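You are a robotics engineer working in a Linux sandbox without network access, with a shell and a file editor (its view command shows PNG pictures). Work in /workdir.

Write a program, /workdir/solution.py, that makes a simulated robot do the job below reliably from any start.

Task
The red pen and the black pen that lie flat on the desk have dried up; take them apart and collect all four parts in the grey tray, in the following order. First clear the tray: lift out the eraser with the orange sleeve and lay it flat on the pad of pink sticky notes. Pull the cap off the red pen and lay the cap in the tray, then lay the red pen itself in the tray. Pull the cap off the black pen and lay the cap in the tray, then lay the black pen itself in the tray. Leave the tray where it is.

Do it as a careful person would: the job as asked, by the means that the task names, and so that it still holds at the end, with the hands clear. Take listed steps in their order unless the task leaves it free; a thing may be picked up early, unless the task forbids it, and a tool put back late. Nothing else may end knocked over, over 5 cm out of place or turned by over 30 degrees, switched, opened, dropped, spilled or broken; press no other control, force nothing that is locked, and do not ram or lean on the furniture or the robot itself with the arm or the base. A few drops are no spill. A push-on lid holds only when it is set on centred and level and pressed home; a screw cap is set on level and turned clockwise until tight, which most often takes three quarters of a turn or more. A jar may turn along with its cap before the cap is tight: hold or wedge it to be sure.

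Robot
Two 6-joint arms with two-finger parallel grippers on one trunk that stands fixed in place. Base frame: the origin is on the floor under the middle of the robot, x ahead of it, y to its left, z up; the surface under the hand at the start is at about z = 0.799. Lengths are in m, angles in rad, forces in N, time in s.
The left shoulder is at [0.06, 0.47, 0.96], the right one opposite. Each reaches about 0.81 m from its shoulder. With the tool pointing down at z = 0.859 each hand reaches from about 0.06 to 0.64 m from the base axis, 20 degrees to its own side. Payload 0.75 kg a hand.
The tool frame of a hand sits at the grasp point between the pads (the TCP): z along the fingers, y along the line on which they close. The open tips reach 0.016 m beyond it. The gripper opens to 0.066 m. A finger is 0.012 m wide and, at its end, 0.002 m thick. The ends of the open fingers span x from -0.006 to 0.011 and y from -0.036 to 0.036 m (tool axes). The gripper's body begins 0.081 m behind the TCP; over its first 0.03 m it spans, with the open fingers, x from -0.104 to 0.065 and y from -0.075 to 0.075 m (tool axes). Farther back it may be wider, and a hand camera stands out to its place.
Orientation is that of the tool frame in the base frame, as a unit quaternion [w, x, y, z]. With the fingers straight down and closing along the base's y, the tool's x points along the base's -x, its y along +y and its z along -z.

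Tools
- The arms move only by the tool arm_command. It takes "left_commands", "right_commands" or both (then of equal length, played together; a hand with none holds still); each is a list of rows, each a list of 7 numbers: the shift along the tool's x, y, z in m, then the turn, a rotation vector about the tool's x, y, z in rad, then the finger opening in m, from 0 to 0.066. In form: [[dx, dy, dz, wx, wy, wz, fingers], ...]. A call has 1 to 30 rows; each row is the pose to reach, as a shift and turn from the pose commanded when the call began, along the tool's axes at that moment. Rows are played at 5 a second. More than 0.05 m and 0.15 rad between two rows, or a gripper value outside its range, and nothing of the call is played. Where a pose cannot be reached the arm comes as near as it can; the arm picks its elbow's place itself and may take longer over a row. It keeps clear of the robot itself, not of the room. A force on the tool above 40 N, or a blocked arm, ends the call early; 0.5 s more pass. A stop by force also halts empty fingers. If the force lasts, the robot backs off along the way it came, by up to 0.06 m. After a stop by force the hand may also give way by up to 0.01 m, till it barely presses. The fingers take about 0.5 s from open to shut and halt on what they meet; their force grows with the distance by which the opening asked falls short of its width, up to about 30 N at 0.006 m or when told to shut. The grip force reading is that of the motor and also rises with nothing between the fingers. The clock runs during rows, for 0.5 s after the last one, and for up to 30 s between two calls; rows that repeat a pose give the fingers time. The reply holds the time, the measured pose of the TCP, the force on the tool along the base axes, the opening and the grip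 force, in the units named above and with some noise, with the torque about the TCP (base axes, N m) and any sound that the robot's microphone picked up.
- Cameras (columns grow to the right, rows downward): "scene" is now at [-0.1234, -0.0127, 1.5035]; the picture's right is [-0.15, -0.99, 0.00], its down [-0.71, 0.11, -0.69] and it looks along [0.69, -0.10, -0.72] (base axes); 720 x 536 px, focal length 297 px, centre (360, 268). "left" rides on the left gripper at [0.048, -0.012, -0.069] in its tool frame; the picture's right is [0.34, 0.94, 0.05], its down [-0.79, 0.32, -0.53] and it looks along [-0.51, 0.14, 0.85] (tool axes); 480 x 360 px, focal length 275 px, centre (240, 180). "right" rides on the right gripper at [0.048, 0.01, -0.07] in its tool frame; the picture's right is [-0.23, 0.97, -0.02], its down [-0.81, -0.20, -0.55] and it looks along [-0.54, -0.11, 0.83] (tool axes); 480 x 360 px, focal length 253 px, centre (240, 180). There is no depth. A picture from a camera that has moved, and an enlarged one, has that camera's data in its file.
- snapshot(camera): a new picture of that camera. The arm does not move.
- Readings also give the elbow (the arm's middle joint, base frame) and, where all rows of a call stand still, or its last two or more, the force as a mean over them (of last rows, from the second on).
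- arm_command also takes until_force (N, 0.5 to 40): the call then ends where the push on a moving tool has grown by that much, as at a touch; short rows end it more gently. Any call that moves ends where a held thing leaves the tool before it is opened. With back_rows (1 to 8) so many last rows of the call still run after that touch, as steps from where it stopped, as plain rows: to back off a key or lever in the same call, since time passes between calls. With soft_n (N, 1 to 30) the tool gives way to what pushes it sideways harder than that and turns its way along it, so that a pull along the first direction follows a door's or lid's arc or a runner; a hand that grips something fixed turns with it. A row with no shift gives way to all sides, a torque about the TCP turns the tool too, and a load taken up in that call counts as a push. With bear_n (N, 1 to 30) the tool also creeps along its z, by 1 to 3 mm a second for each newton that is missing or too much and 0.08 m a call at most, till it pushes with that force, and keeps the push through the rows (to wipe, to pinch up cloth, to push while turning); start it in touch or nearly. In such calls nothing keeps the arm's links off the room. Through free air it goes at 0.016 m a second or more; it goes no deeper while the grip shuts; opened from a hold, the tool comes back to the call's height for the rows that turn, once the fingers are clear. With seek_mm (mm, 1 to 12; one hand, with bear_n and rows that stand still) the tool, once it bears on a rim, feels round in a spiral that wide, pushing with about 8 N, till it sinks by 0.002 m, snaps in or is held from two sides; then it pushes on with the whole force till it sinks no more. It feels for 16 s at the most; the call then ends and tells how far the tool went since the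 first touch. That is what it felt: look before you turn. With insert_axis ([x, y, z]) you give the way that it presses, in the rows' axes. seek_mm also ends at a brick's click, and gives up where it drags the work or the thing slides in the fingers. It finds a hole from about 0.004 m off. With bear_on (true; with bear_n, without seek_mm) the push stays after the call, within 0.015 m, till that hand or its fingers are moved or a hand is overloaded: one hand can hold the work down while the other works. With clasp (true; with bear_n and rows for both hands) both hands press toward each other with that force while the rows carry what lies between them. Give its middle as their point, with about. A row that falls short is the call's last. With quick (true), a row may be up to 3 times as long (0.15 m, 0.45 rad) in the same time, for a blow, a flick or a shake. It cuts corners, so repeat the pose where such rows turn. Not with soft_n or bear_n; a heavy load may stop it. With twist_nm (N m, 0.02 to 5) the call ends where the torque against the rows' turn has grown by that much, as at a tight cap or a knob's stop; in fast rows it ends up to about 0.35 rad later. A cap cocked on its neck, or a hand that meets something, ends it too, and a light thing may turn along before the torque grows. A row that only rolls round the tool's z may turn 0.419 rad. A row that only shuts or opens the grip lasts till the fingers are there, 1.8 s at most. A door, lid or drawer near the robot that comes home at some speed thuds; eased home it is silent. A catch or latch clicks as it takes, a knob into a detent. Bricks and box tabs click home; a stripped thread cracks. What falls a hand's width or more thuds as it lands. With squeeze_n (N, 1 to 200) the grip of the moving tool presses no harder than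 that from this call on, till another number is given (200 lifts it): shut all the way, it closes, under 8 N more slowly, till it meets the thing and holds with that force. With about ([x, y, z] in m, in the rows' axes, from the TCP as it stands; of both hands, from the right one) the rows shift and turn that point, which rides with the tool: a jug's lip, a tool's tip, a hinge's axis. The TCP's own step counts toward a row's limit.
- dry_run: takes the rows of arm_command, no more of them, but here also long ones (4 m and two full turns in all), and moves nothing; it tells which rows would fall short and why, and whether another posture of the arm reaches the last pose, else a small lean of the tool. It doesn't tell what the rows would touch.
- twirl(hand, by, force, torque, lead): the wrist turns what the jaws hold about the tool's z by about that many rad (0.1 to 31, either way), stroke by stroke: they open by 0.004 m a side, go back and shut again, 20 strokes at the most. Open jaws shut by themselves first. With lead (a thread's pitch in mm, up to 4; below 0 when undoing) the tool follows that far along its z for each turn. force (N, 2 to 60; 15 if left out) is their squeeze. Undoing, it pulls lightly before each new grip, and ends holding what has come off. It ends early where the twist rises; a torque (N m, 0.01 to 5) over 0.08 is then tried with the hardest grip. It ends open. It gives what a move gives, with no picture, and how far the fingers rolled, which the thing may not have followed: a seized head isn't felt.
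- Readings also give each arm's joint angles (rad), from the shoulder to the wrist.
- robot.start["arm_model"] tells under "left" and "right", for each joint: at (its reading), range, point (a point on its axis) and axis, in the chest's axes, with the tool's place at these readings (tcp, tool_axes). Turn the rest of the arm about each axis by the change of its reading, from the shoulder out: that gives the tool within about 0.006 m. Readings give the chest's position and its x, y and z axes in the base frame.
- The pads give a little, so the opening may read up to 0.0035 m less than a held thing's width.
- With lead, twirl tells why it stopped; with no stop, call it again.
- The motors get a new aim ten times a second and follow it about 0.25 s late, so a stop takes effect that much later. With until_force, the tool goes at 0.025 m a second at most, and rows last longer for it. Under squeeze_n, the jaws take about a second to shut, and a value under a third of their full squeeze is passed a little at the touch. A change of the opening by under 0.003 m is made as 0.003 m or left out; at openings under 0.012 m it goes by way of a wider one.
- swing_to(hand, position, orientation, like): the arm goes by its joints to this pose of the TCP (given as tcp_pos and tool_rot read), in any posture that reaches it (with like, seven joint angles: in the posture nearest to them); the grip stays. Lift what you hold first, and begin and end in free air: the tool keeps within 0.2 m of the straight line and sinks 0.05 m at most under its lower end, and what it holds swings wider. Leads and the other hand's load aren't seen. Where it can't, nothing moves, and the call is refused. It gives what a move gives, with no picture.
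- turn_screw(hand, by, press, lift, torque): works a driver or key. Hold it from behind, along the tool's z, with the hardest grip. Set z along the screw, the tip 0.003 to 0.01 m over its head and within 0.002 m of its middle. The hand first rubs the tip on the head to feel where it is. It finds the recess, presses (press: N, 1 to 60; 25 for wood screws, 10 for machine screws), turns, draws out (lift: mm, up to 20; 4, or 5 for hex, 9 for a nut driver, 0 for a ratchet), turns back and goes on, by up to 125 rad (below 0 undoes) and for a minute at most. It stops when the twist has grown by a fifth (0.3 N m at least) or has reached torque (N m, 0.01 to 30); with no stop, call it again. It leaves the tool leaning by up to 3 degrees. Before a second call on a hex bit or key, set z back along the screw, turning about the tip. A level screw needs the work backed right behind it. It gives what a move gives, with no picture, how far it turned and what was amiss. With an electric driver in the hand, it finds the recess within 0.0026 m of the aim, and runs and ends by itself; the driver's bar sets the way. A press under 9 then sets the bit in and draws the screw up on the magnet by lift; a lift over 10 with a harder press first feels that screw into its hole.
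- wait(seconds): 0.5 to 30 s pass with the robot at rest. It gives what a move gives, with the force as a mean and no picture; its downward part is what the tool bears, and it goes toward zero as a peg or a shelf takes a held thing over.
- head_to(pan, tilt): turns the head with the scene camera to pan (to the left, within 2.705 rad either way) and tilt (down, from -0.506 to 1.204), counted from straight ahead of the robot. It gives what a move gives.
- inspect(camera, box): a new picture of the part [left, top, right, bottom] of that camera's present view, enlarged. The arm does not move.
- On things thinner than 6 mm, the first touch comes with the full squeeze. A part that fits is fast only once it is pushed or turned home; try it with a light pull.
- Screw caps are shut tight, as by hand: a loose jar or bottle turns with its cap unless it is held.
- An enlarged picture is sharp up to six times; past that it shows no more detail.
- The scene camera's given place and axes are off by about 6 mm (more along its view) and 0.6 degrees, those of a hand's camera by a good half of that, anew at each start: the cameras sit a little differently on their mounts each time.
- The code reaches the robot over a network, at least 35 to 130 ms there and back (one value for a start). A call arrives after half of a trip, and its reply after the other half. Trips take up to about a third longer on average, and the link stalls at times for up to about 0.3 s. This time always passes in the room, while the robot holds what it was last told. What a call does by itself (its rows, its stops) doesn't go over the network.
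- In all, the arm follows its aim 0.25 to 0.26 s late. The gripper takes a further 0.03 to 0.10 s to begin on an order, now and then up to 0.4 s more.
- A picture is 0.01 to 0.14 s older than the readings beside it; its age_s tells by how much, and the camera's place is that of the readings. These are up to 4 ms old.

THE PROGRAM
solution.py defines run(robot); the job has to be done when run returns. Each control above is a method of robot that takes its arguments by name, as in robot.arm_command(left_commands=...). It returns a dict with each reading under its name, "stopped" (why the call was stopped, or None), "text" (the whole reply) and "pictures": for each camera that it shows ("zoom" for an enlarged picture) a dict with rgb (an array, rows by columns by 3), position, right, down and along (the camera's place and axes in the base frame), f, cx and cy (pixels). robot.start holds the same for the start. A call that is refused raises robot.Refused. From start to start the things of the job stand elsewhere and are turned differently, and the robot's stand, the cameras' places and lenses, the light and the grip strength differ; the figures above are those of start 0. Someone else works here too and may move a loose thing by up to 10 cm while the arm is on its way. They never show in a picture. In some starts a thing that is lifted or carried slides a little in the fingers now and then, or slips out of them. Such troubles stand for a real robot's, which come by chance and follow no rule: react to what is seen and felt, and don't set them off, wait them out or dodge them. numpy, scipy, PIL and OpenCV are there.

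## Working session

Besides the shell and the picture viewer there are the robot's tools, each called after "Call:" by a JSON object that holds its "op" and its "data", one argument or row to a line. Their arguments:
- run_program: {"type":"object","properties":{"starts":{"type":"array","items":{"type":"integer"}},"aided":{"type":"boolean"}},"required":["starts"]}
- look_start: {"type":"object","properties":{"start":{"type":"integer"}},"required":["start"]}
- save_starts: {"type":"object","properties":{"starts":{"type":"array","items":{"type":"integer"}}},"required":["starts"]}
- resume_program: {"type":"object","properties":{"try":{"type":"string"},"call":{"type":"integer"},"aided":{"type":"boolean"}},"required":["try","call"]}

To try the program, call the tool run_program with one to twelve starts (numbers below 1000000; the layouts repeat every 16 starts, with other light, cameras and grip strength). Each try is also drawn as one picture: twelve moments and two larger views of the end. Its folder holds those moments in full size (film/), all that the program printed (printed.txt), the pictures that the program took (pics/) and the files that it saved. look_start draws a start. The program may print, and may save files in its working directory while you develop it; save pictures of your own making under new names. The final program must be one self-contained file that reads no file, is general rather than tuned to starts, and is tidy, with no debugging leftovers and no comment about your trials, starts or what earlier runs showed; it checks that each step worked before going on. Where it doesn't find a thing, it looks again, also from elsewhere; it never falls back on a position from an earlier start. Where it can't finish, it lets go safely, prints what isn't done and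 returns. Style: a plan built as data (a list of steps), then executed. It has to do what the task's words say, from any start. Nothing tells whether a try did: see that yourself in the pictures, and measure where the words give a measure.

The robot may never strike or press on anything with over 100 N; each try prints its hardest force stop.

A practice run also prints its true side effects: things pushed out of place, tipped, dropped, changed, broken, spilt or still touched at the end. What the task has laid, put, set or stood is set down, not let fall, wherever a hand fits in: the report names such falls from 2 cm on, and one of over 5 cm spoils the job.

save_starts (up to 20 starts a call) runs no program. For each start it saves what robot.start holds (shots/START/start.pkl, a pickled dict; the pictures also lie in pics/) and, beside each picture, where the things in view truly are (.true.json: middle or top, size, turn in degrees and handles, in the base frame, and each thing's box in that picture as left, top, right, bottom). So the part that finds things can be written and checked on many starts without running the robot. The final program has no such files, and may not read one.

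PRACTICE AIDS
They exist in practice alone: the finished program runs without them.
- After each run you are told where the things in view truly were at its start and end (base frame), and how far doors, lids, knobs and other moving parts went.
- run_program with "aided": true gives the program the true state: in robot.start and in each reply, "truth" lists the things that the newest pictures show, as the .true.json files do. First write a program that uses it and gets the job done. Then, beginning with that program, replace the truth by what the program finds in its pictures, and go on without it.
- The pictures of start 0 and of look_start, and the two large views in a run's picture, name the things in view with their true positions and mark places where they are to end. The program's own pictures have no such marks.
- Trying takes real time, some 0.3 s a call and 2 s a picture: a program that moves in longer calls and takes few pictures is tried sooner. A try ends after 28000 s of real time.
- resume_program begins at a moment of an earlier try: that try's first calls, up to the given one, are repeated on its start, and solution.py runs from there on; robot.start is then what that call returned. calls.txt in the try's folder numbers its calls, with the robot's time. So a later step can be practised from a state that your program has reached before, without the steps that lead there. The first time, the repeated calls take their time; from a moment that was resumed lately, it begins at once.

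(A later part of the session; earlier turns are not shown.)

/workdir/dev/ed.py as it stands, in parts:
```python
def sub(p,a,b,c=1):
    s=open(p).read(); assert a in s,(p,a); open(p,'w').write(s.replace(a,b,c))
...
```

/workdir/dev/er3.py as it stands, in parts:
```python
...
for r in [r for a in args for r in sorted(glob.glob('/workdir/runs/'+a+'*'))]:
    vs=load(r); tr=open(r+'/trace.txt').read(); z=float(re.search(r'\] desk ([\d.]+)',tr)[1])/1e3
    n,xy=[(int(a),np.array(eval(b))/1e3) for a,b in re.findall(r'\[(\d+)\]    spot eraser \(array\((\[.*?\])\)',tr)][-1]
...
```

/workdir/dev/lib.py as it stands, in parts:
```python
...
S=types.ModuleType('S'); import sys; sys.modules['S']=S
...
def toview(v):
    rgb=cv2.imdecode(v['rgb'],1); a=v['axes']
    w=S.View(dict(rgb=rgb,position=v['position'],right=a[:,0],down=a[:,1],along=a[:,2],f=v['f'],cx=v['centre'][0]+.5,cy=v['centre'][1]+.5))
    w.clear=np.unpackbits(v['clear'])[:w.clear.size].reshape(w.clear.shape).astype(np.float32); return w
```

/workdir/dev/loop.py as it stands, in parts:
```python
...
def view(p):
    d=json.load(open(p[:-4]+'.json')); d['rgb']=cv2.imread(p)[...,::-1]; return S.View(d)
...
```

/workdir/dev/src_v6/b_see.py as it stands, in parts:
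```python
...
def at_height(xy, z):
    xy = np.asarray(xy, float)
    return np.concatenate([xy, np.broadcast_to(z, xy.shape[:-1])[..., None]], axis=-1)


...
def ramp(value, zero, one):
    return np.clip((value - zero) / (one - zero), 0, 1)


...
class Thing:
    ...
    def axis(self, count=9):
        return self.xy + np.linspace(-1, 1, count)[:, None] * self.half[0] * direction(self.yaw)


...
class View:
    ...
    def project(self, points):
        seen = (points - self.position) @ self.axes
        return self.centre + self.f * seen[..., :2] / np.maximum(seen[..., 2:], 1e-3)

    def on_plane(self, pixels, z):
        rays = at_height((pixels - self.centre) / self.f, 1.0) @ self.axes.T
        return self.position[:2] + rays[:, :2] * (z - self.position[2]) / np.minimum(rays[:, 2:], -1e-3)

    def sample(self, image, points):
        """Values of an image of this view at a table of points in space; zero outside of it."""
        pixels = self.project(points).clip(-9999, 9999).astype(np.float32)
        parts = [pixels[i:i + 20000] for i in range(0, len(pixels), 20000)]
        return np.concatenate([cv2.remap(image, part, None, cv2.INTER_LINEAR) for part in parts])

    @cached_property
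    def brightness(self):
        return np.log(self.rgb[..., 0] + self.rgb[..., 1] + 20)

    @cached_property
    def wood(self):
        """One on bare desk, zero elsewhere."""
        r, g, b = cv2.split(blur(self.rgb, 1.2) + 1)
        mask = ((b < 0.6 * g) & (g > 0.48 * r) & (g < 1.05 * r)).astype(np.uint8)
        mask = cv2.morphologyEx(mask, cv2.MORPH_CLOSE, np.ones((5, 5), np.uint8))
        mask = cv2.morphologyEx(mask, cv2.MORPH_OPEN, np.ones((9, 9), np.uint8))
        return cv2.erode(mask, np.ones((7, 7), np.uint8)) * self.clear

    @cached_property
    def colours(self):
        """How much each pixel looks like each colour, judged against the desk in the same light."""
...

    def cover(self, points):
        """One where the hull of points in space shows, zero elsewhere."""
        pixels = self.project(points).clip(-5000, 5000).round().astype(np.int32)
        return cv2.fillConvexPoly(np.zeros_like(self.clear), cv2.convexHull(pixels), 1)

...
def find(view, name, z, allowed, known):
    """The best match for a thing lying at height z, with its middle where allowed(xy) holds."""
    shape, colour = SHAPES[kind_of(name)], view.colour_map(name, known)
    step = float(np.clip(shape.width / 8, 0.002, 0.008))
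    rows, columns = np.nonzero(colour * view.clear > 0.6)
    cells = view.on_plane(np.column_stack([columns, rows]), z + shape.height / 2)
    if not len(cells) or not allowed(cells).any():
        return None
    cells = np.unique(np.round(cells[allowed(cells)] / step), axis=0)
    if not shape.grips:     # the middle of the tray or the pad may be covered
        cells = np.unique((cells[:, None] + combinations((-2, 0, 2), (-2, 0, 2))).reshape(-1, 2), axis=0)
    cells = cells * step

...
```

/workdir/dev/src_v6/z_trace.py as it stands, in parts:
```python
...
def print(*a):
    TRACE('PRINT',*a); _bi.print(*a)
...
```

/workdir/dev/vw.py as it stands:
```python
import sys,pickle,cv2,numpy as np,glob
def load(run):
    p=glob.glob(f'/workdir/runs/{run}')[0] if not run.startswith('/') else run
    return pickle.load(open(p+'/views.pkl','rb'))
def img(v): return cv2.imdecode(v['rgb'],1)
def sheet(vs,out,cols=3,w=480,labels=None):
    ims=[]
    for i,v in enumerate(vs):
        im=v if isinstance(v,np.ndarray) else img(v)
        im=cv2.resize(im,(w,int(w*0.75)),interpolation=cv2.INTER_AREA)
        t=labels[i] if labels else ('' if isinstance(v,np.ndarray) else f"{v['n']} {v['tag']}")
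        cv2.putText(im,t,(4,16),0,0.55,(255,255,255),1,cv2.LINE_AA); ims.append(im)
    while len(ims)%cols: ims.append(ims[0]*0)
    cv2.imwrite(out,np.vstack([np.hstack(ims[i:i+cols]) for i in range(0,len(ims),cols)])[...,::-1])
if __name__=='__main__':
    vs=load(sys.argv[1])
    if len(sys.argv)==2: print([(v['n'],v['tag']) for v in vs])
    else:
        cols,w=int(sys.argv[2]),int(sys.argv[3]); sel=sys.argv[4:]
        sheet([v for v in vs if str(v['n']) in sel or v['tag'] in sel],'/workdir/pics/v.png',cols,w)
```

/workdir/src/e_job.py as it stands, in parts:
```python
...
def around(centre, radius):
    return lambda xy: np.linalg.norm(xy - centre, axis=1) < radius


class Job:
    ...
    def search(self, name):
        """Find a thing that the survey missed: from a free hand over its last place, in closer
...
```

View /workdir/pics/v.png

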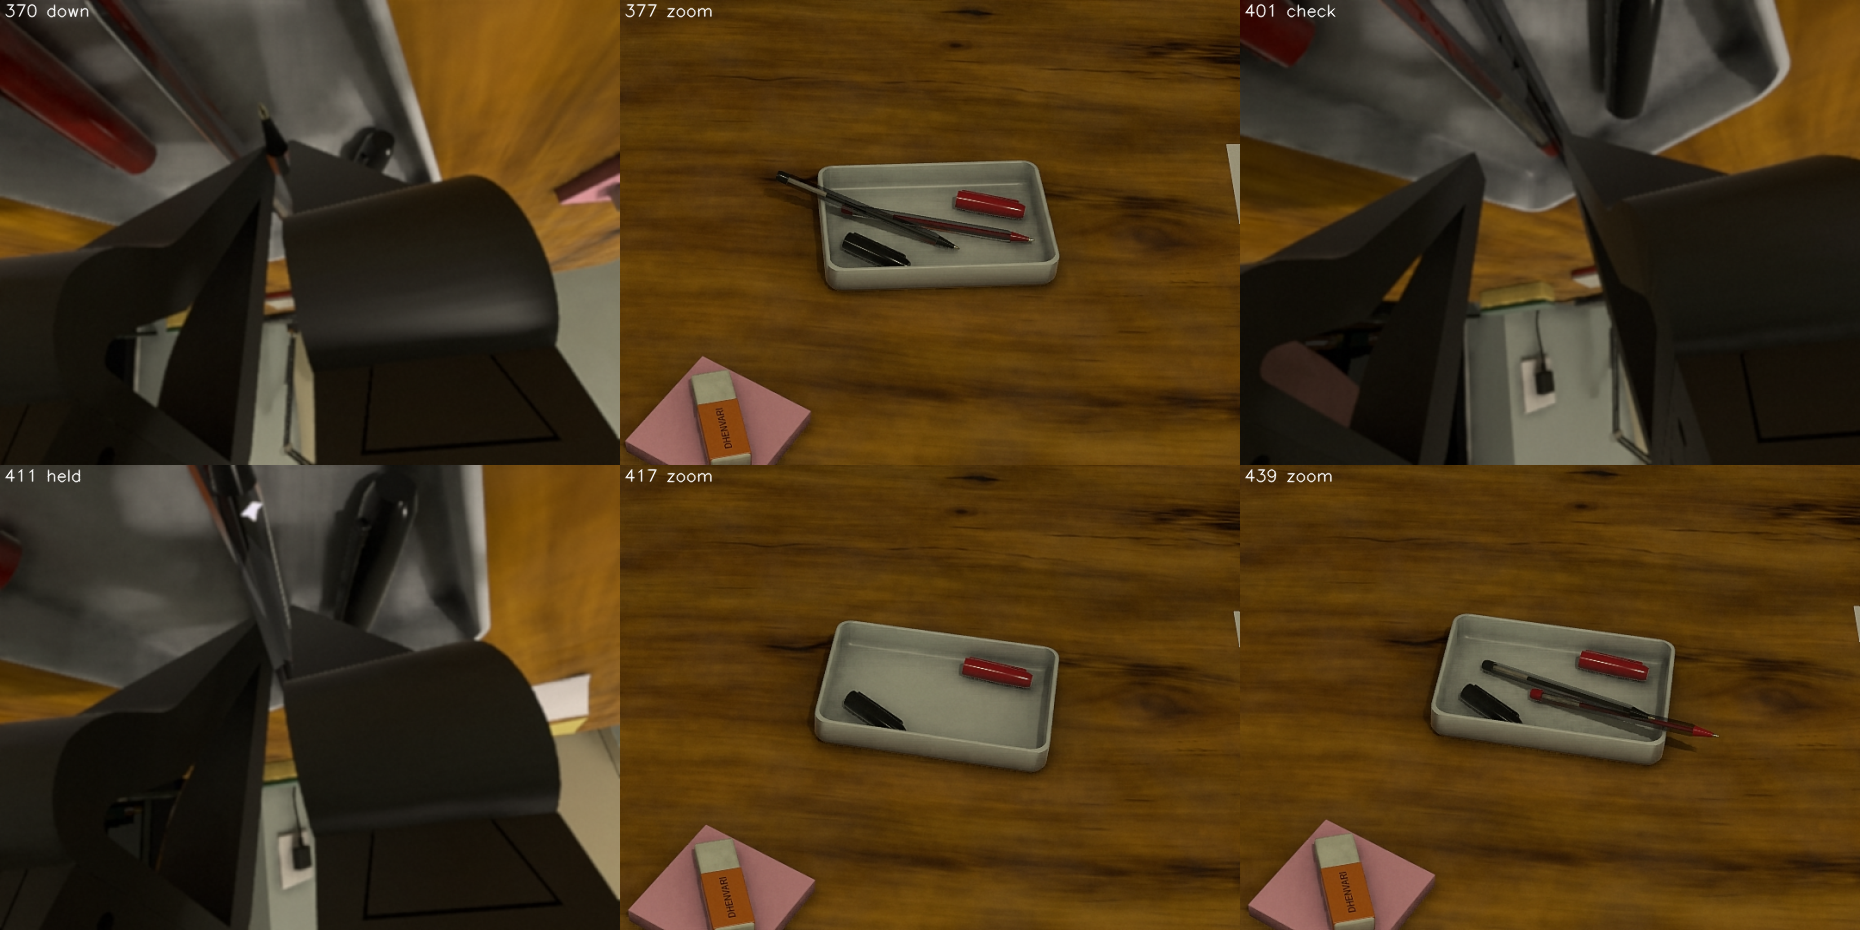

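```bash
cd /workdir && awk -F'[][]' '$2>=335 && $2<=358' runs/043_start1014/trace.txt | cut -c1-175; python3 dev/vw.py 043_start1014 3 620 340 343 344 347 350 358; grep -i "someone\|moved\|slid" runs/043_start1014/*.txt | grep -v trace | head
```

```text
[337]   move right [592.1 -68.8 838.1] [58.1 18.6 35. ] err [ 0.8  0.7 -3.1] [-0.   0.2 -0.1] [-3.9, -1.4, -9.2] [11.7 14.5] 0.019
[338]   move right [579.5 -75.5 864.1] [58.1 18.7 34.9] err [1.1 1.1 2. ] [ 0.2 -0.1  0.1] [28.6, 15.2, -3.5] [10.  -6.9] 0.019
[339]   move right [ 280.  -470.   986.1] [40.1  0.   0. ] err [ 2.8  2.9 21. ] [-0.2  0.2  2.4] [13.0, 1.7, 3.8] [ 4.7 -9.1] 0.019
[341]    spot tray (array([ 616.6, -106.6]), 92, 1.0, 1.0)
[342]    spot pad (array([447.7,  32.6]), 147, 1.04, 1.0)
[342]    spot eraser (array([444.4,  31.5]), 12, 1.09, 1.0)
[342]    spot red barrel (array([ 620.3, -110.2]), -104, 1.02, 0.93)
[342]    spot red cap (array([ 636.6, -145.9]), 75, 1.01, 0.61)
[343]    spot black barrel (array([ 352.6, -108.9]), -88, 1.05, 0.44)
[343]    spot black barrel (array([ 352.6, -108.9]), -88, 1.05, 0.44)
[343]    spot black barrel (array([352., -89.]), 90, 0.98, 0.39)
[343]    spot black barrel (array([ 352.6, -108.9]), -88, 1.05, 0.44)
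[343]    spot black barrel (array([ 352.6, -108.9]), -88, 1.05, 0.44)
[343]    spot black barrel (array([350.7, -16. ]), 91, 1.04, 0.26)
[344]    spot black barrel (array([350.6, -15.6]), 91, 1.05, 0.39)
[344]    spot black barrel (array([373.1,  67.8]), -166, 0.97, 0.04)
[344]    spot black cap (array([593.4, -66.1]), -122, 0.94, 0.43)
[344]    spot black cap (array([592., -66.]), 58, 0.98, 0.63)
[344]    spot black cap (array([593.4, -66.1]), -122, 0.94, 0.43)
[344]    spot black cap (array([643.3, -30.2]), 14, 0.94, 0.11)
[344] overhang eraser -12.765 [2.1 2.7]
[344] overhang red cap -12.779 [-40.  -18.4]
[344] overhang red barrel -15.248 [-3.8 -3.5]
[344] overhang black cap -15.824 [41.4 21.6]
[344] overhang black barrel 214.079 [  8.  263.9]
[344] STEP ('lay', 'black barrel', 'tray') 0 t 367.5 []
[344] ROUTE black barrel right 3.1 Hold(name='black barrel', along=0.0, skew=3.141592653589793, lean=0.5585053606381855, width=0.008389752784818693) [92.4  0.  32. ] [73.3  0.
[345]   move right [ 353.4 -128.9  864.1] [92.4  0.  32. ] err [ -8.8  -6.7 -11.9] [ 0.2  0.8 -1.8] [-11.4, -9.4, 2.0] [-8.1 11.6] 0.026
[346]   move right [ 353.4 -128.9  864.1] [92.4  0.  32. ] err [ 0.1  1.9 -0.1] [-0.2 -0.3  0.1] [-1.5, -0.4, -10.0] [ 7.3 12.7] 0.026
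[347] align 0.81 [ 0.4 -0.7 -0.2] [-1.5  1.5 -0.2] 2
[347] still there? black barrel 0.532 0.584 [0. 0.]
[348]   move right [ 352.6 -108.9  813.1] [92.4  0.  32. ] err [-2.5 -2.   0.3] [0.2 0.2 0. ] [-8.9, -10.3, 5.2] [-9.8  8.4] 0.026
[349]   move right [ 352.6 -108.9  813.1] [92.4  0.  32. ] err [ 1.4  1.1 -0.3] [ 0.2 -0.   0.2] [-10.9, -10.9, 2.7] [-7.3 13.2] 0.026
[350] still there? black barrel 0.474 0.538 [4.  0.5]
[351]   move right [ 354.4 -107.7  808.8] [92.6 -0.  32.2] err [ 0.1  0.6 -0.1] [0.  0.1 0.1] [-5.0, -3.8, 4.5] [-8.2  1.1] 0.026
[352]   move right [ 354.5 -107.1  804.8] [92.7  0.1 32.3] err [-0.3  0.9  0.9] [ 0.1 -0.1  0.3] [3.2, 2.4, 5.4] [ -8.2 -11.5] 0.026
[353]   move right [ 352.6 -108.9  801.7] [92.4  0.  32. ] err [1.1 0.2 0.3] [-0.3  0.3  0. ] [4.0, 1.1, 5.1] [ -7.9 -10.8] 0.026
[354]   move right [ 353.7 -108.7  797.9] [92.1  0.3 32. ] err [-0.5 -0.6 -0.8] [-0.1  0.  -0.2] [3.4, 2.5, 6.2] [ -9.1 -12.5] 0.026
[355]   move right [ 353.2 -109.2  795.1] [92.   0.3 31.9] err [-0.1  0.1  1.3] [ 0.1 -0.1  0.1] [2.3, 0.5, 9.6] [-12.9 -13.6] 0.026
[356]   move right [ 353.1 -109.1  794.4] [92.1  0.2 32. ] err [0.3 0.1 2. ] [ 0.1 -0.   0.2] [1.5, -2.0, 12.5] [-16.1 -14. ] 0.026
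[357] grasped Hold(name='black barrel', along=0.0, skew=3.141592653589793, lean=0.5585053606381855, width=0.008389752784818693) 0.007 28.9 0.339 [ 2.5 -0.6 -0.2]
```

View /workdir/pics/v.png

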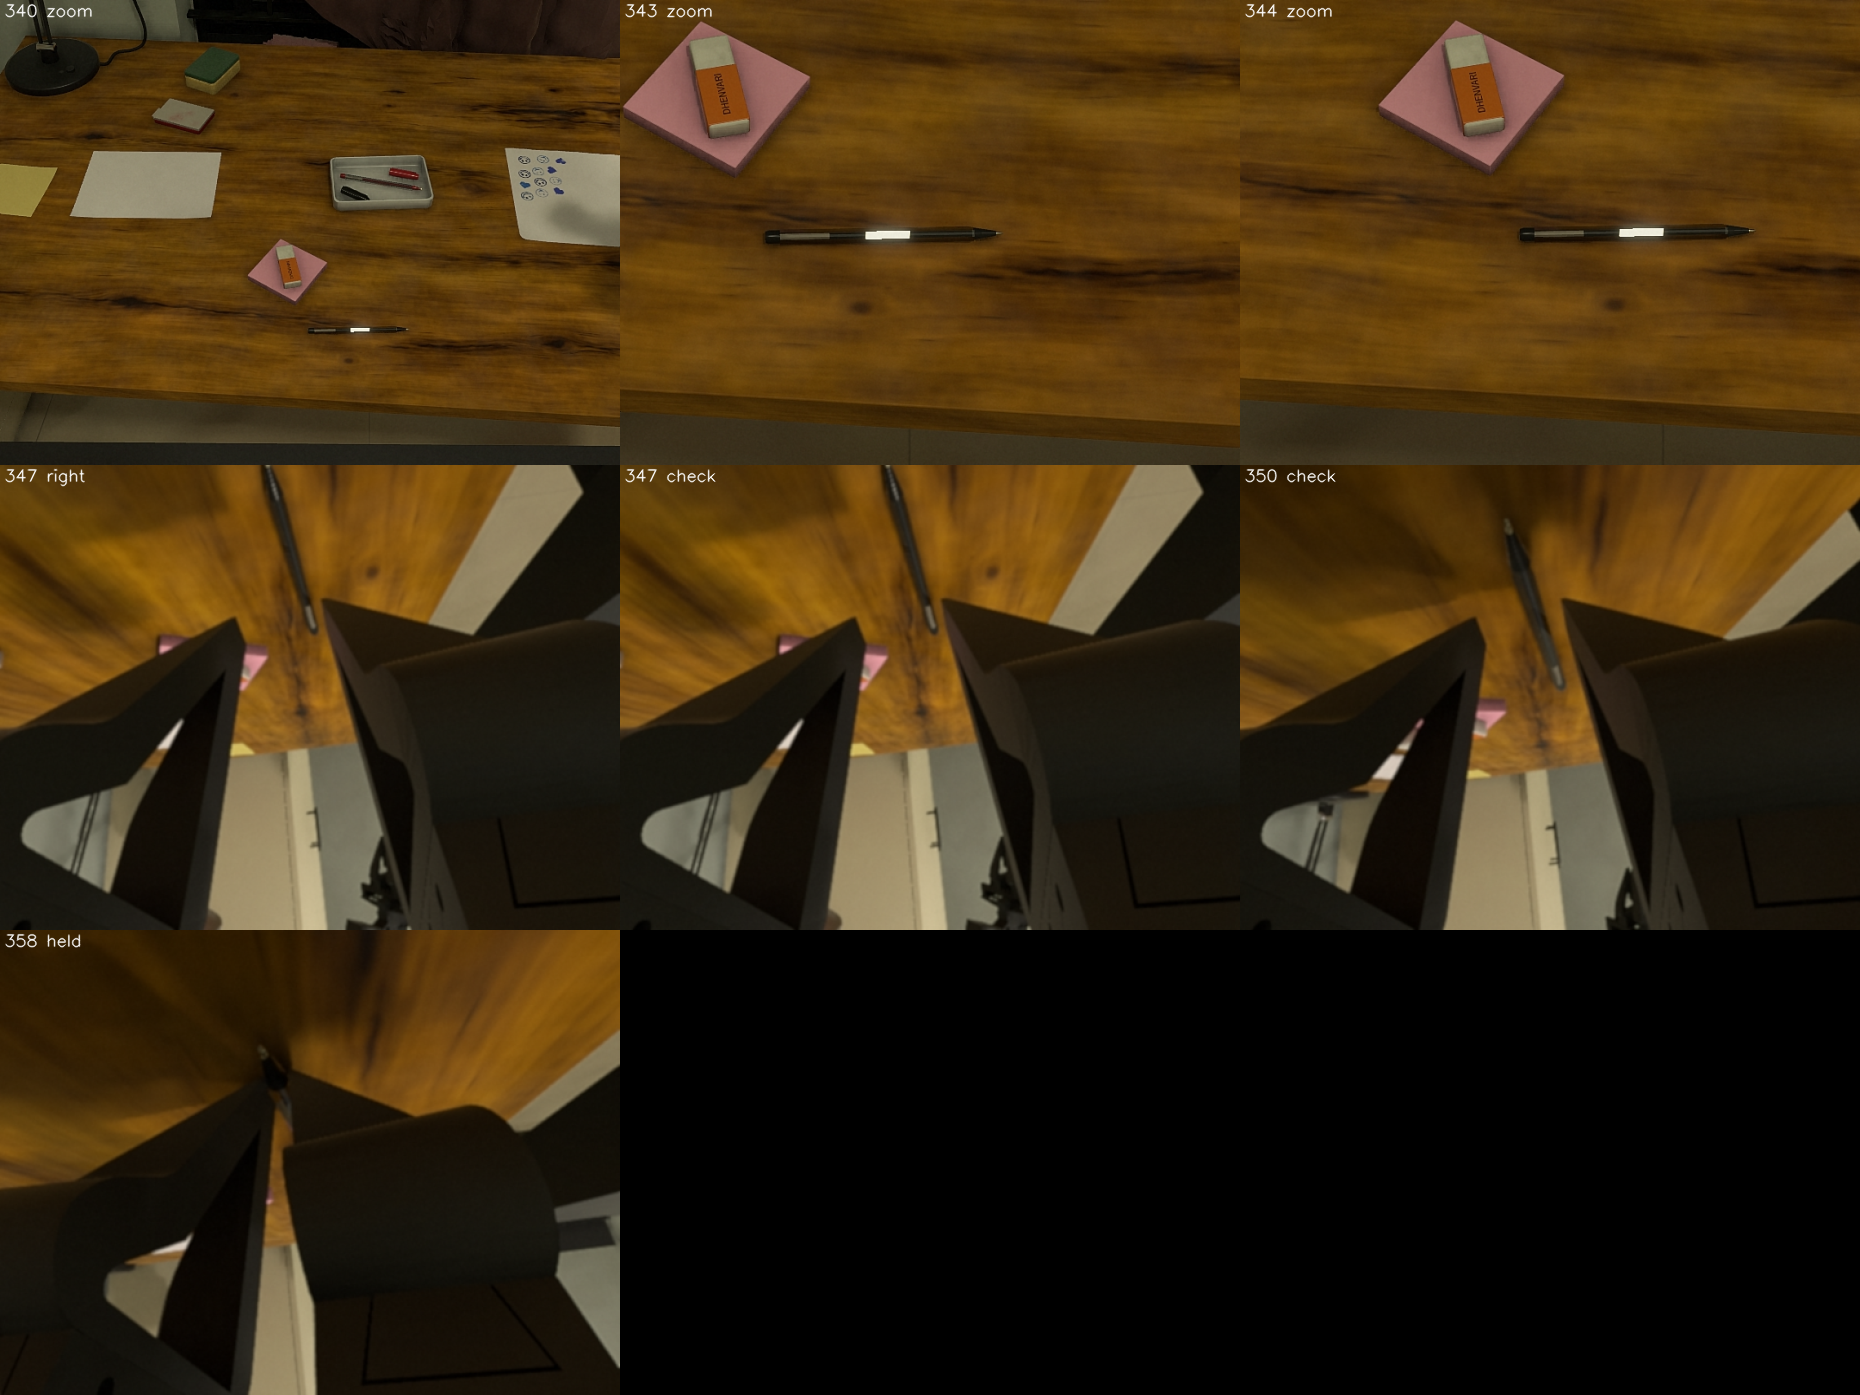

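```bash
cd /workdir && ls runs | wc -l; ls runs/*/views.pkl | wc -l; cat src/z_trace.py; ls dev; nproc; cat > dev/glint.py <<'E'
import glob,pickle,cv2,numpy as np,sys
from multiprocessing import Pool
def one(p):
    out=[];mx=[]
    try: vs=pickle.load(open(p,'rb'))
    except Exception: return p,[],0
    for v in vs:
        if v['tag']!='zoom': continue
        im=cv2.imdecode(v['rgb'],1); m=im.min(axis=2)
        big=cv2.morphologyEx(m,cv2.MORPH_OPEN,np.ones((15,15),np.uint8))
        mx.append(big.max())
        n,lab,st,c=cv2.connectedComponentsWithStats((m>200).astype(np.uint8))
        for i in range(1,n):
            if st[i,4]>25: out.append((v['n'],int(st[i,4]),int(c[i,0]),int(c[i,1])))
    return p,out,max(mx,default=0)
if __name__=='__main__':
    res=Pool(4).map(one,sorted(glob.glob('runs/*/views.pkl')))
    pickle.dump(res,open('dev/glint.pkl','wb'))
    print('brightest broad', sorted(int(r[2]) for r in res)[-20:])
    for p,o,mx in res:
        if o: print(p.split('/')[1],len(o),max(o,key=lambda e:e[1]))
E
python3 dev/glint.py
```

```text
144
121


import pickle as _pk, builtins as _bi
np.set_printoptions(precision=1, suppress=True, linewidth=250, legacy='1.25')
_log=open('trace.txt','w'); _views=[]; _n=[0]; _calls=[]
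def TRACE(*a):
    _bi.print(f'[{_n[0]}]',*[round(float(x),3) if isinstance(x,(float,np.floating)) else x for x in a],file=_log,flush=True)
def print(*a):
    TRACE('PRINT',*a); _bi.print(*a)
def TRACE_CALL(c,k,o):
    _n[0]+=1
    _calls.append((c,k,{a:b for a,b in o.items() if a!='pictures'}))
    extra=[l for l in o['text'].split('\n') if not l.startswith(('t:','left_','right_','chest','head pan','left joints','right joints','taken')) and 'times;' not in l and 'stops so far' not in l]
    if extra or o.get('stopped'): TRACE('NOTE',c,o.get('stopped'),[e for e in extra if e!=o.get('stopped')])
def TRACE_VIEW(tag,v,arm,**more):
    _views.append(dict(n=_n[0],tag=tag,rgb=cv2.imencode('.png',v.rgb.astype(np.uint8))[1],position=v.position,axes=v.axes,f=v.f,centre=v.centre,clear=np.packbits(v.clear>0.5),
        pose=arm and arm.pose,frame=arm and arm.frame(),width=arm and arm.width,load=arm and arm.load and vars(arm.load),**more))
_run=run
def run(robot):
    _calls.append(('start',{},{a:b for a,b in robot.start.items() if a!='pictures'}))
    try: _run(robot)
    finally: _pk.dump(_views,open('views.pkl','wb')); _pk.dump(_calls,open('log.pkl','wb'))
al.py
al2.py
base0.py
chk.py
cm.py
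col.py
cond.py
ed.py
eff.py
ends.py
ends2.py
er.py
er2.py
er3.py
feat.py
final_v6.py
fl.py
fric.py
fric2.py
fric3.py
fric4.py
gaps.py
gone.py
hues.py
ink.py
intray.py
layout.py
lib.py
loop.py
margins.py
mont.py
multi.py
plan.py
pull2.py
pull3.py
pulls.py
raw.py
redfp.py
refit.py
reg.py
rep.py
side.py
src_v1
src_v2
src_v3
src_v4
src_v5
src_v6
t.sh
tip.py
tsee.py
tv.py
vw.py
x1.py
x2.py
x3.py
x4.py
x5.py
x6.py
x7.py
x8.py
x9.py
2
brightest broad [170, 170, 172, 172, 172, 172, 172, 172, 172, 172, 173, 174, 174, 175, 178, 184, 187, 187, 198, 245]
008_start1 3 (106, 37, 518, 259)
008_start2 8 (172, 243, 690, 378)
015_start4 10 (17, 33, 456, 368)
015_start6 12 (359, 549, 256, 269)
016_start10 10 (116, 72, 248, 286)
016_start13 3 (15, 44, 396, 437)
016_start14 47 (322, 352, 312, 510)
016_start3 10 (15, 45, 592, 462)
017_start13 38 (128, 44, 229, 104)
018_start13 19 (214, 46, 35, 100)
019_start17 20 (16, 163, 552, 350)
019_start26 30 (17, 387, 291, 398)
019_start30 63 (323, 381, 305, 265)
020_start46 46 (305, 419, 62, 221)
020_start55 21 (18, 195, 254, 286)
020_start56 2 (126, 38, 609, 511)
023_start18 2 (404, 27, 472, 265)
023_start38 13 (284, 512, 602, 403)
023_start55 19 (61, 198, 258, 385)
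023_start96 1 (7, 49, 675, 196)
024_start18 6 (349, 52, 446, 248)
025_start18 13 (568, 67, 419, 389)
026_start18 8 (262, 54, 458, 261)
027_start27 2 (219, 28, 455, 286)
027_start40 3 (139, 35, 610, 490)
027_start48 10 (7, 264, 662, 207)
027_start49 15 (130, 48, 568, 362)
027_start73 3 (165, 41, 56, 409)
027_start94 47 (88, 353, 416, 510)
027_start97 15 (64, 66, 260, 410)
027_start99 9 (250, 448, 183, 170)
028_start110 61 (176, 458, 517, 383)
028_start116 11 (23, 61, 449, 269)
028_start118 18 (199, 535, 611, 390)
028_start119 17 (17, 161, 244, 399)
028_start122 26 (17, 319, 296, 391)
028_start125 6 (258, 208, 298, 269)
028_start94 61 (151, 376, 422, 269)
028_start99 3 (70, 31, 481, 135)
034_start118 4 (262, 475, 399, 266)
034_start133 4 (334, 377, 430, 267)
034_start140 7 (375, 489, 408, 264)
034_start143 10 (317, 361, 438, 264)
034_start64 12 (353, 239, 458, 263)
035_start18 17 (161, 419, 446, 267)
035_start202 21 (17, 156, 286, 395)
035_start203 2 (250, 32, 470, 289)
035_start206 55 (371, 429, 646, 474)
035_start209 23 (69, 116, 257, 290)
037_start209 20 (65, 116, 257, 290)
038_start1009 6 (16, 28, 562, 362)
038_start209 34 (16, 121, 546, 347)
040_start1009 22 (16, 28, 562, 362)
040_start209 24 (144, 117, 556, 343)
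041_start1009 16 (16, 28, 562, 362)
041_start209 25 (16, 121, 546, 347)
042_start1009 22 (16, 28, 562, 362)
042_start209 29 (106, 117, 150, 415)
043_start1012 1 (18, 28, 449, 270)
043_start1014 27 (146, 465, 567, 418)
043_start1015 20 (17, 320, 253, 392)
043_start1016 1 (126, 27, 578, 484)
043_start1018 23 (23, 365, 266, 281)
043_start1019 1 (242, 26, 456, 285)
043_start1021 24 (97, 308, 365, 264)
043_start1022 51 (293, 396, 288, 266)
```

```bash
cd /workdir && cat dev/lib.py dev/refit.py | head -70; cat > dev/glint2.py <<'E'
import pickle,cv2,numpy as np,sys
res=pickle.load(open('dev/glint.pkl','rb'))
ims=[]
for p,o,mx in res:
    if not o: continue
    e=max(o,key=lambda e:e[1])
    if e[1]<100: continue
    v=[v for v in pickle.load(open(p,'rb')) if v['n']==e[0] and v['tag']=='zoom'][0]
    im=cv2.copyMakeBorder(cv2.imdecode(v['rgb'],1),150,150,150,150,cv2.BORDER_CONSTANT)
    c=im[e[3]+150-70:e[3]+150+70,e[2]:e[2]+300].copy()
    cv2.putText(c,f"{p.split('/')[1]} {e[0]}",(2,12),0,0.4,(255,255,0),1); ims.append(c)
while len(ims)%5: ims.append(ims[0]*0)
cv2.imwrite('pics/v.png',np.vstack([np.hstack(ims[i:i+5]) for i in range(0,len(ims),5)])[...,::-1])
E
python3 dev/glint2.py
```

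```text
import glob,types
S=types.ModuleType('S'); import sys; sys.modules['S']=S
S.TRACE=S.TRACE_VIEW=S.TRACE_CALL=lambda *a,**k:None
exec(''.join(open(p).read() for p in sorted(glob.glob('/workdir/src/[a-y]_*.py'))),S.__dict__)
import numpy as np, cv2
def toview(v):
    rgb=cv2.imdecode(v['rgb'],1); a=v['axes']
    w=S.View(dict(rgb=rgb,position=v['position'],right=a[:,0],down=a[:,1],along=a[:,2],f=v['f'],cx=v['centre'][0]+.5,cy=v['centre'][1]+.5))
    w.clear=np.unpackbits(v['clear'])[:w.clear.size].reshape(w.clear.shape).astype(np.float32); return w
import sys,glob,re; sys.path[:0]=['/workdir/dev']
from lib import *; from vw import *
np.set_printoptions(precision=1,suppress=True,linewidth=200)
kind=sys.argv[1]
for d in sorted(sum([glob.glob('/workdir/runs/'+a+'*') for a in sys.argv[2:]],[])):
    out=[]
    for v in load(d):
        if v['tag']=='check' and v['thing']['name'].endswith(kind):
            th=S.Thing(**v['thing']); w=toview(v)
            f=S.find(w,th.name,th.z,S.around(th.xy,0.02),[])
            out.append(f"{v['n']}:"+('-' if not f else f"{th.local(f.xy)*1000} {np.degrees(S.wrap(f.yaw-th.yaw,np.pi)):.0f}d s{f.scale/th.scale:.2f} q{f.score:.2f}"))
    print(d[-7:],' | '.join(out))
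```

View /workdir/pics/v.png

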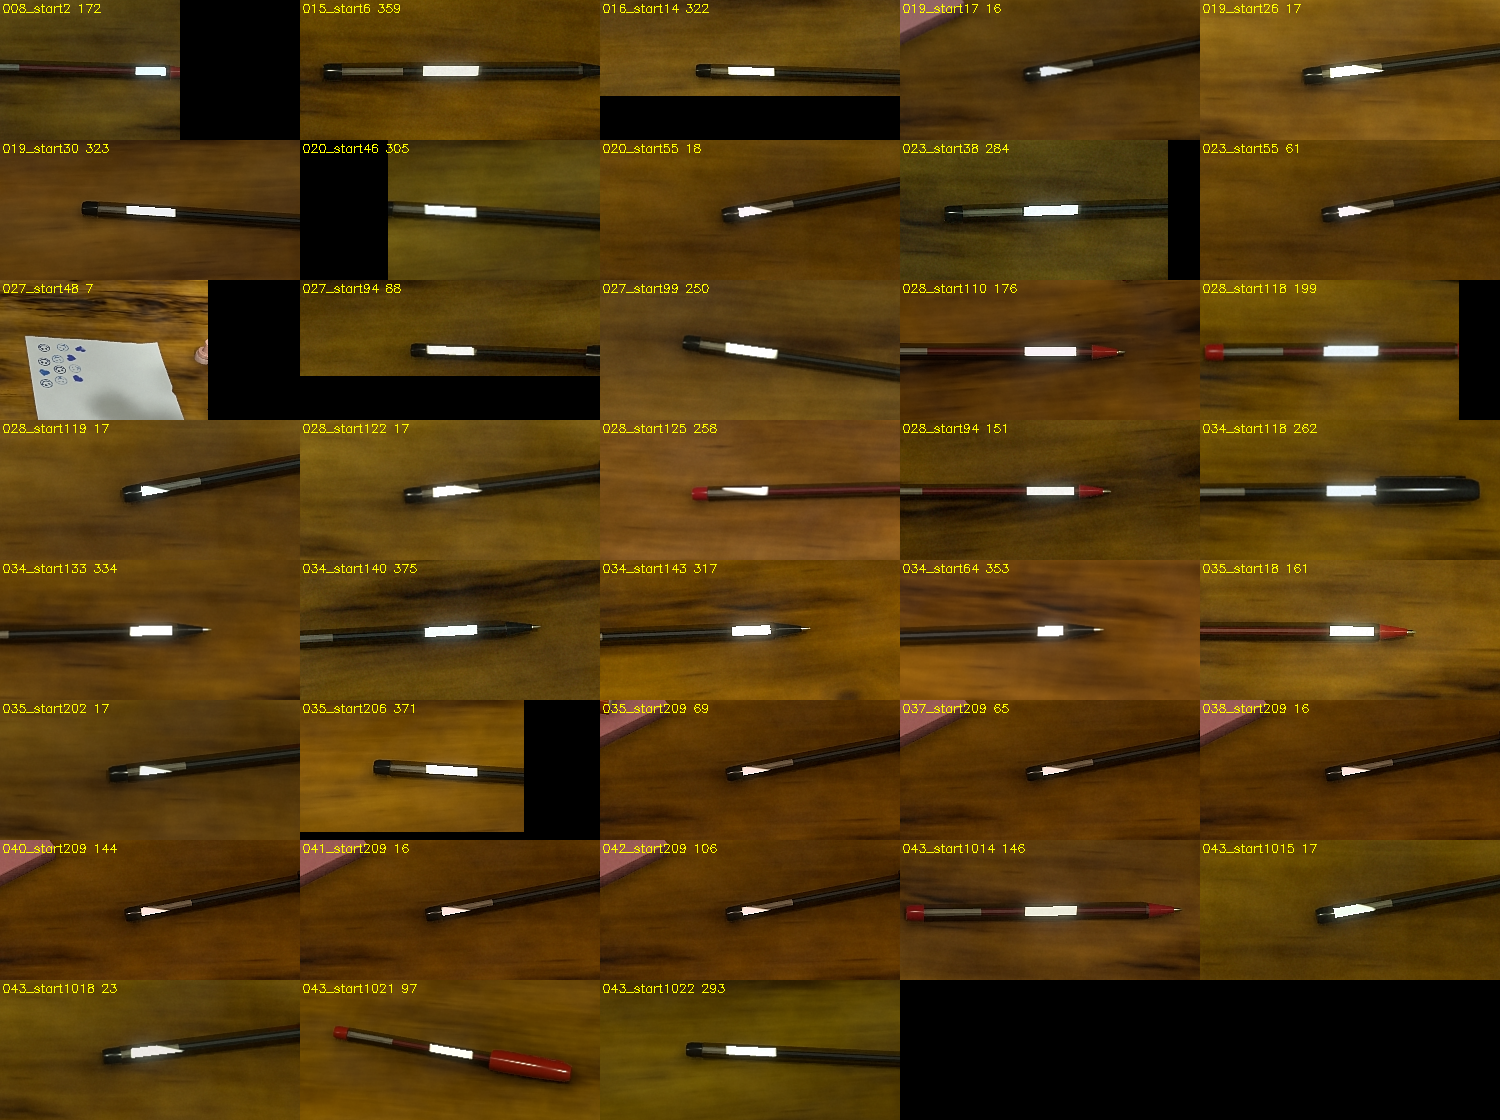

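```bash
cd /workdir && cat dev/ed.py; cat > dev/glint3.py <<'E'
import sys,glob,re,pickle; sys.path[:0]=['/workdir/dev']
from lib import *; from vw import *
from multiprocessing import Pool
np.set_printoptions(precision=1,suppress=True,linewidth=200)
def glint(w):
    m=w.rgb.min(axis=2)
    top=cv2.morphologyEx(m,cv2.MORPH_TOPHAT,np.ones((21,21),np.uint8))
    return cv2.dilate(S.ramp(m,190,220)*S.ramp(top,60,90),np.ones((3,3)))
def one(args):
    p,o=args; d=p[:-10]
    txt=open(d+'/trace.txt').read()
    m=re.search(r'\] desk ([\d.]+)',txt)
    if not m: return []
    z=float(m[1])/1000
    big={e[0]:e for e in o if e[1]>100}
    out=[];seen=[]
    for v in load('/workdir/'+d):
        if v['tag']!='zoom' or v['n'] not in big or v['f']<1400: continue
        w=toview(v); e=big[v['n']]
        xy=w.on_plane(np.array([e[2:]],float),z+0.004)[0]
        if not(170<e[2]<550 and 100<e[3]<440): continue
        if any(np.linalg.norm(xy-s)<0.004 for s in seen): continue
        # what lies there
        names=[(abs(int(n)-v['n']),-float(s),nm) for n,nm,x,y,s in re.findall(r'\[(\d+)\]    spot (\w+ (?:pen|barrel)) \(array\(\[ *([-\d.]+), +([-\d.]+) *\]\), [-\d]+, [\d.]+, ([\d.]+)',txt) if np.hypot(float(x)/1000-xy[0],0.2*(float(y)/1000-xy[1]))<0.02 and float(s)>0.37 and abs(int(n)-v['n'])<5]
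        if not names: continue
        seen.append(xy)
        nm=min(names,key=lambda a:a[1])[2]
        a=S.find(w,nm,z,S.around(xy,0.07),[])
        g=glint(w); c=nm.split()[0]
        w.colours[c]=np.maximum(w.colours[c],g)
        b=S.find(w,nm,z,S.around(xy,0.07),[])
        im=w.rgb.astype(np.uint8).copy()
        for t,col,off in ((a,(255,0,255),-0.008),(b,(0,255,255),0.008)):
            pts=w.project(S.at_height(t.axis(2)+[off,0],z+0.004)).astype(int)
            cv2.arrowedLine(im,tuple(map(int,pts[0])),tuple(map(int,pts[1])),col,1,tipLength=0.03)
        cx,cy=w.project(S.at_height(b.xy,z+0.004)).astype(int)
        im=cv2.copyMakeBorder(im,250,250,250,250,0)[cy+250-60:cy+250+60,cx+50:cx+450].copy()
        cv2.putText(im,f"{d[5:]} {v['n']} {a.score:.2f}>{b.score:.2f} d{np.linalg.norm(a.xy-b.xy)*1000:.0f}",(2,12),0,0.45,(255,255,255),1)
        out.append(im)
    return out
if __name__=='__main__':
    res=[(p,o) for p,o,_ in pickle.load(open('dev/glint.pkl','rb')) if o and max(e[1] for e in o)>100]
    ims=sum(Pool(2).map(one,res),[])
    while len(ims)%4: ims.append(ims[0]*0)
    cv2.imwrite('pics/v.png',np.vstack([np.hstack(ims[i:i+4]) for i in range(0,len(ims),4)])[...,::-1])
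E
python3 dev/glint3.py
```

```text
def sub(p,a,b,c=1):
    s=open(p).read(); assert a in s,(p,a); open(p,'w').write(s.replace(a,b,c))
def between(p,a,b,new):
    s=open(p).read(); i=s.index(a); j=s.index(b,i) if b else len(s); open(p,'w').write(s[:i]+new+s[j:])
A,B,C,D,E,Z=['/workdir/src/'+n+'.py' for n in 'a_head b_see c_arm d_plan e_job z_trace'.split()]
```

View /workdir/pics/v.png

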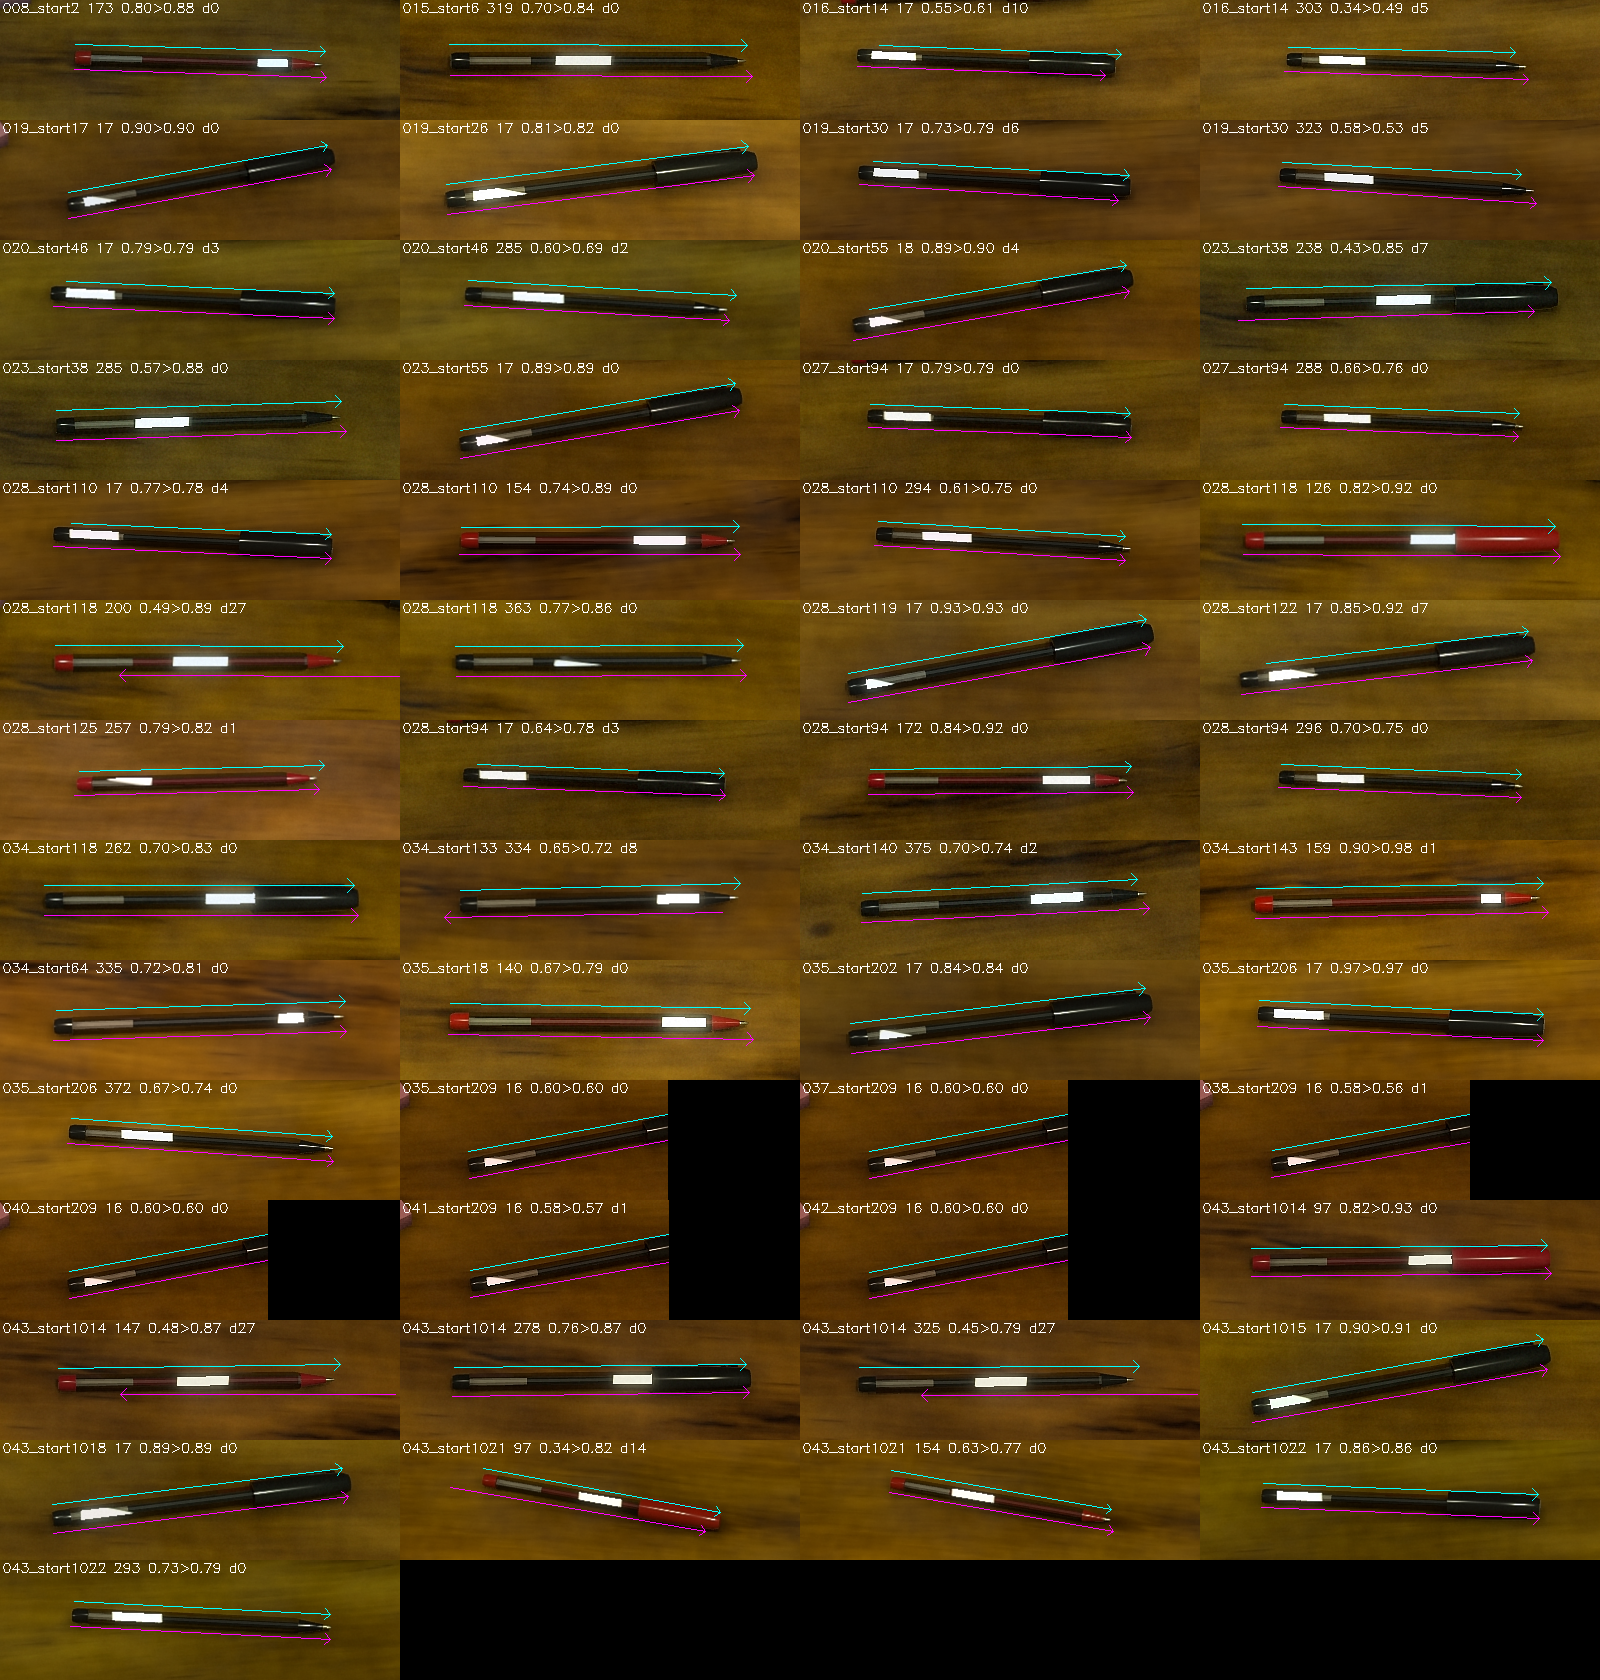

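```bash
cd /workdir && sed -i 's/return cv2.dilate(S.ramp(m,190,220)\*S.ramp(top,60,90),np.ones((3,3)))/return 0.6*cv2.dilate(S.ramp(top,110,150),np.ones((3,3)))/; s/^        im=w.rgb.astype/        if np.linalg.norm(a.xy-b.xy)<0.002 and b.score>0.6: continue\n        im=w.rgb.astype/' dev/glint3.py && python3 dev/glint3.py
```

```text
(no output)
```

View /workdir/pics/v.png

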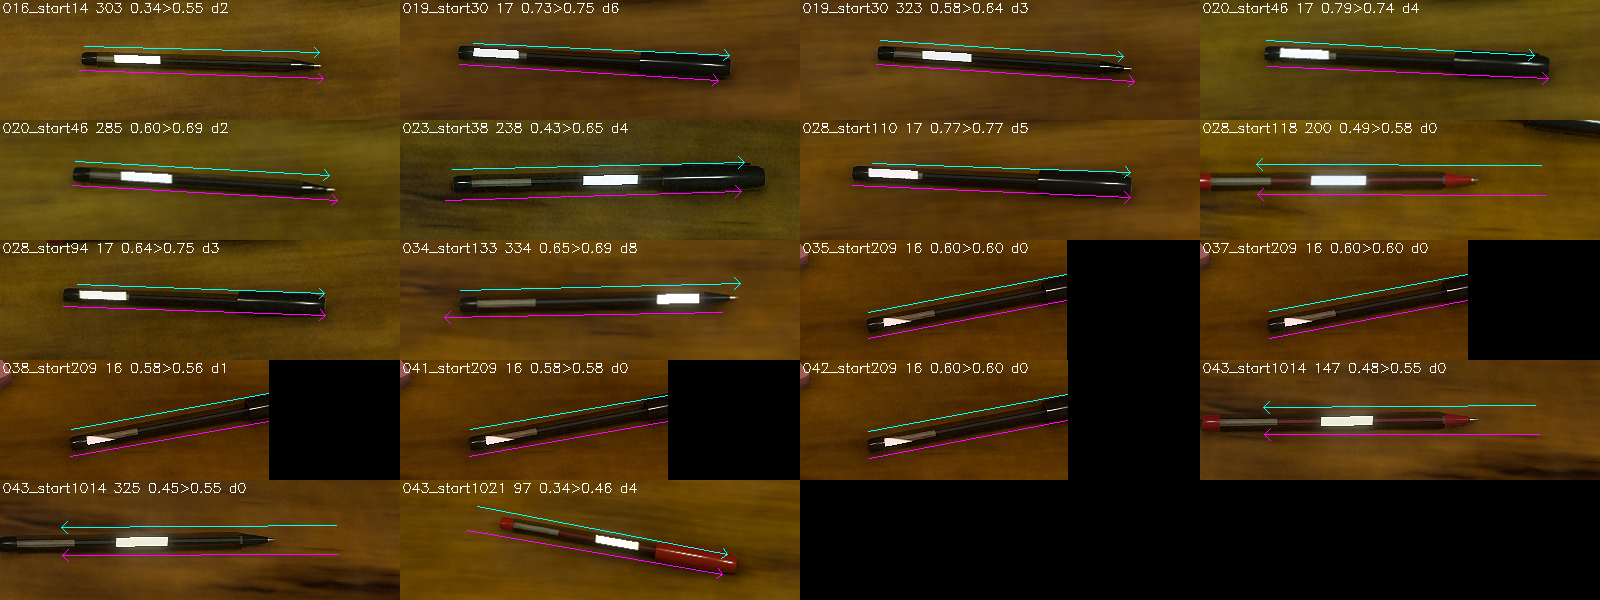

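```bash
cd /workdir && PYTHONPATH=dev python3 - <<'E'
from ed import *
sub(B,'''    def cover(self, points):''','''    @cached_property
    def glints(self):
        """One on narrow white reflections, which hide a shiny thing's colour."""
        return ramp(cv2.morphologyEx(self.rgb.min(axis=2), cv2.MORPH_TOPHAT, np.ones((21, 21))), 110, 150)

    def cover(self, points):''')
sub(B,"np.nonzero(colour * view.clear > 0.6)","np.nonzero((colour + view.glints) * view.clear > 0.6)")
p='dev/glint3.py'
sub(p,'''        a=S.find(w,nm,z,S.around(xy,0.07),[])
        g=glint(w); c=nm.split()[0]
        w.colours[c]=np.maximum(w.colours[c],g)
''','''        g=w.glints; w.glints=0*g
        a=S.find(w,nm,z,S.around(xy,0.07),[])
        w.glints=g
''')
E
python3 dev/glint3.py
```

```text
(no output)
```

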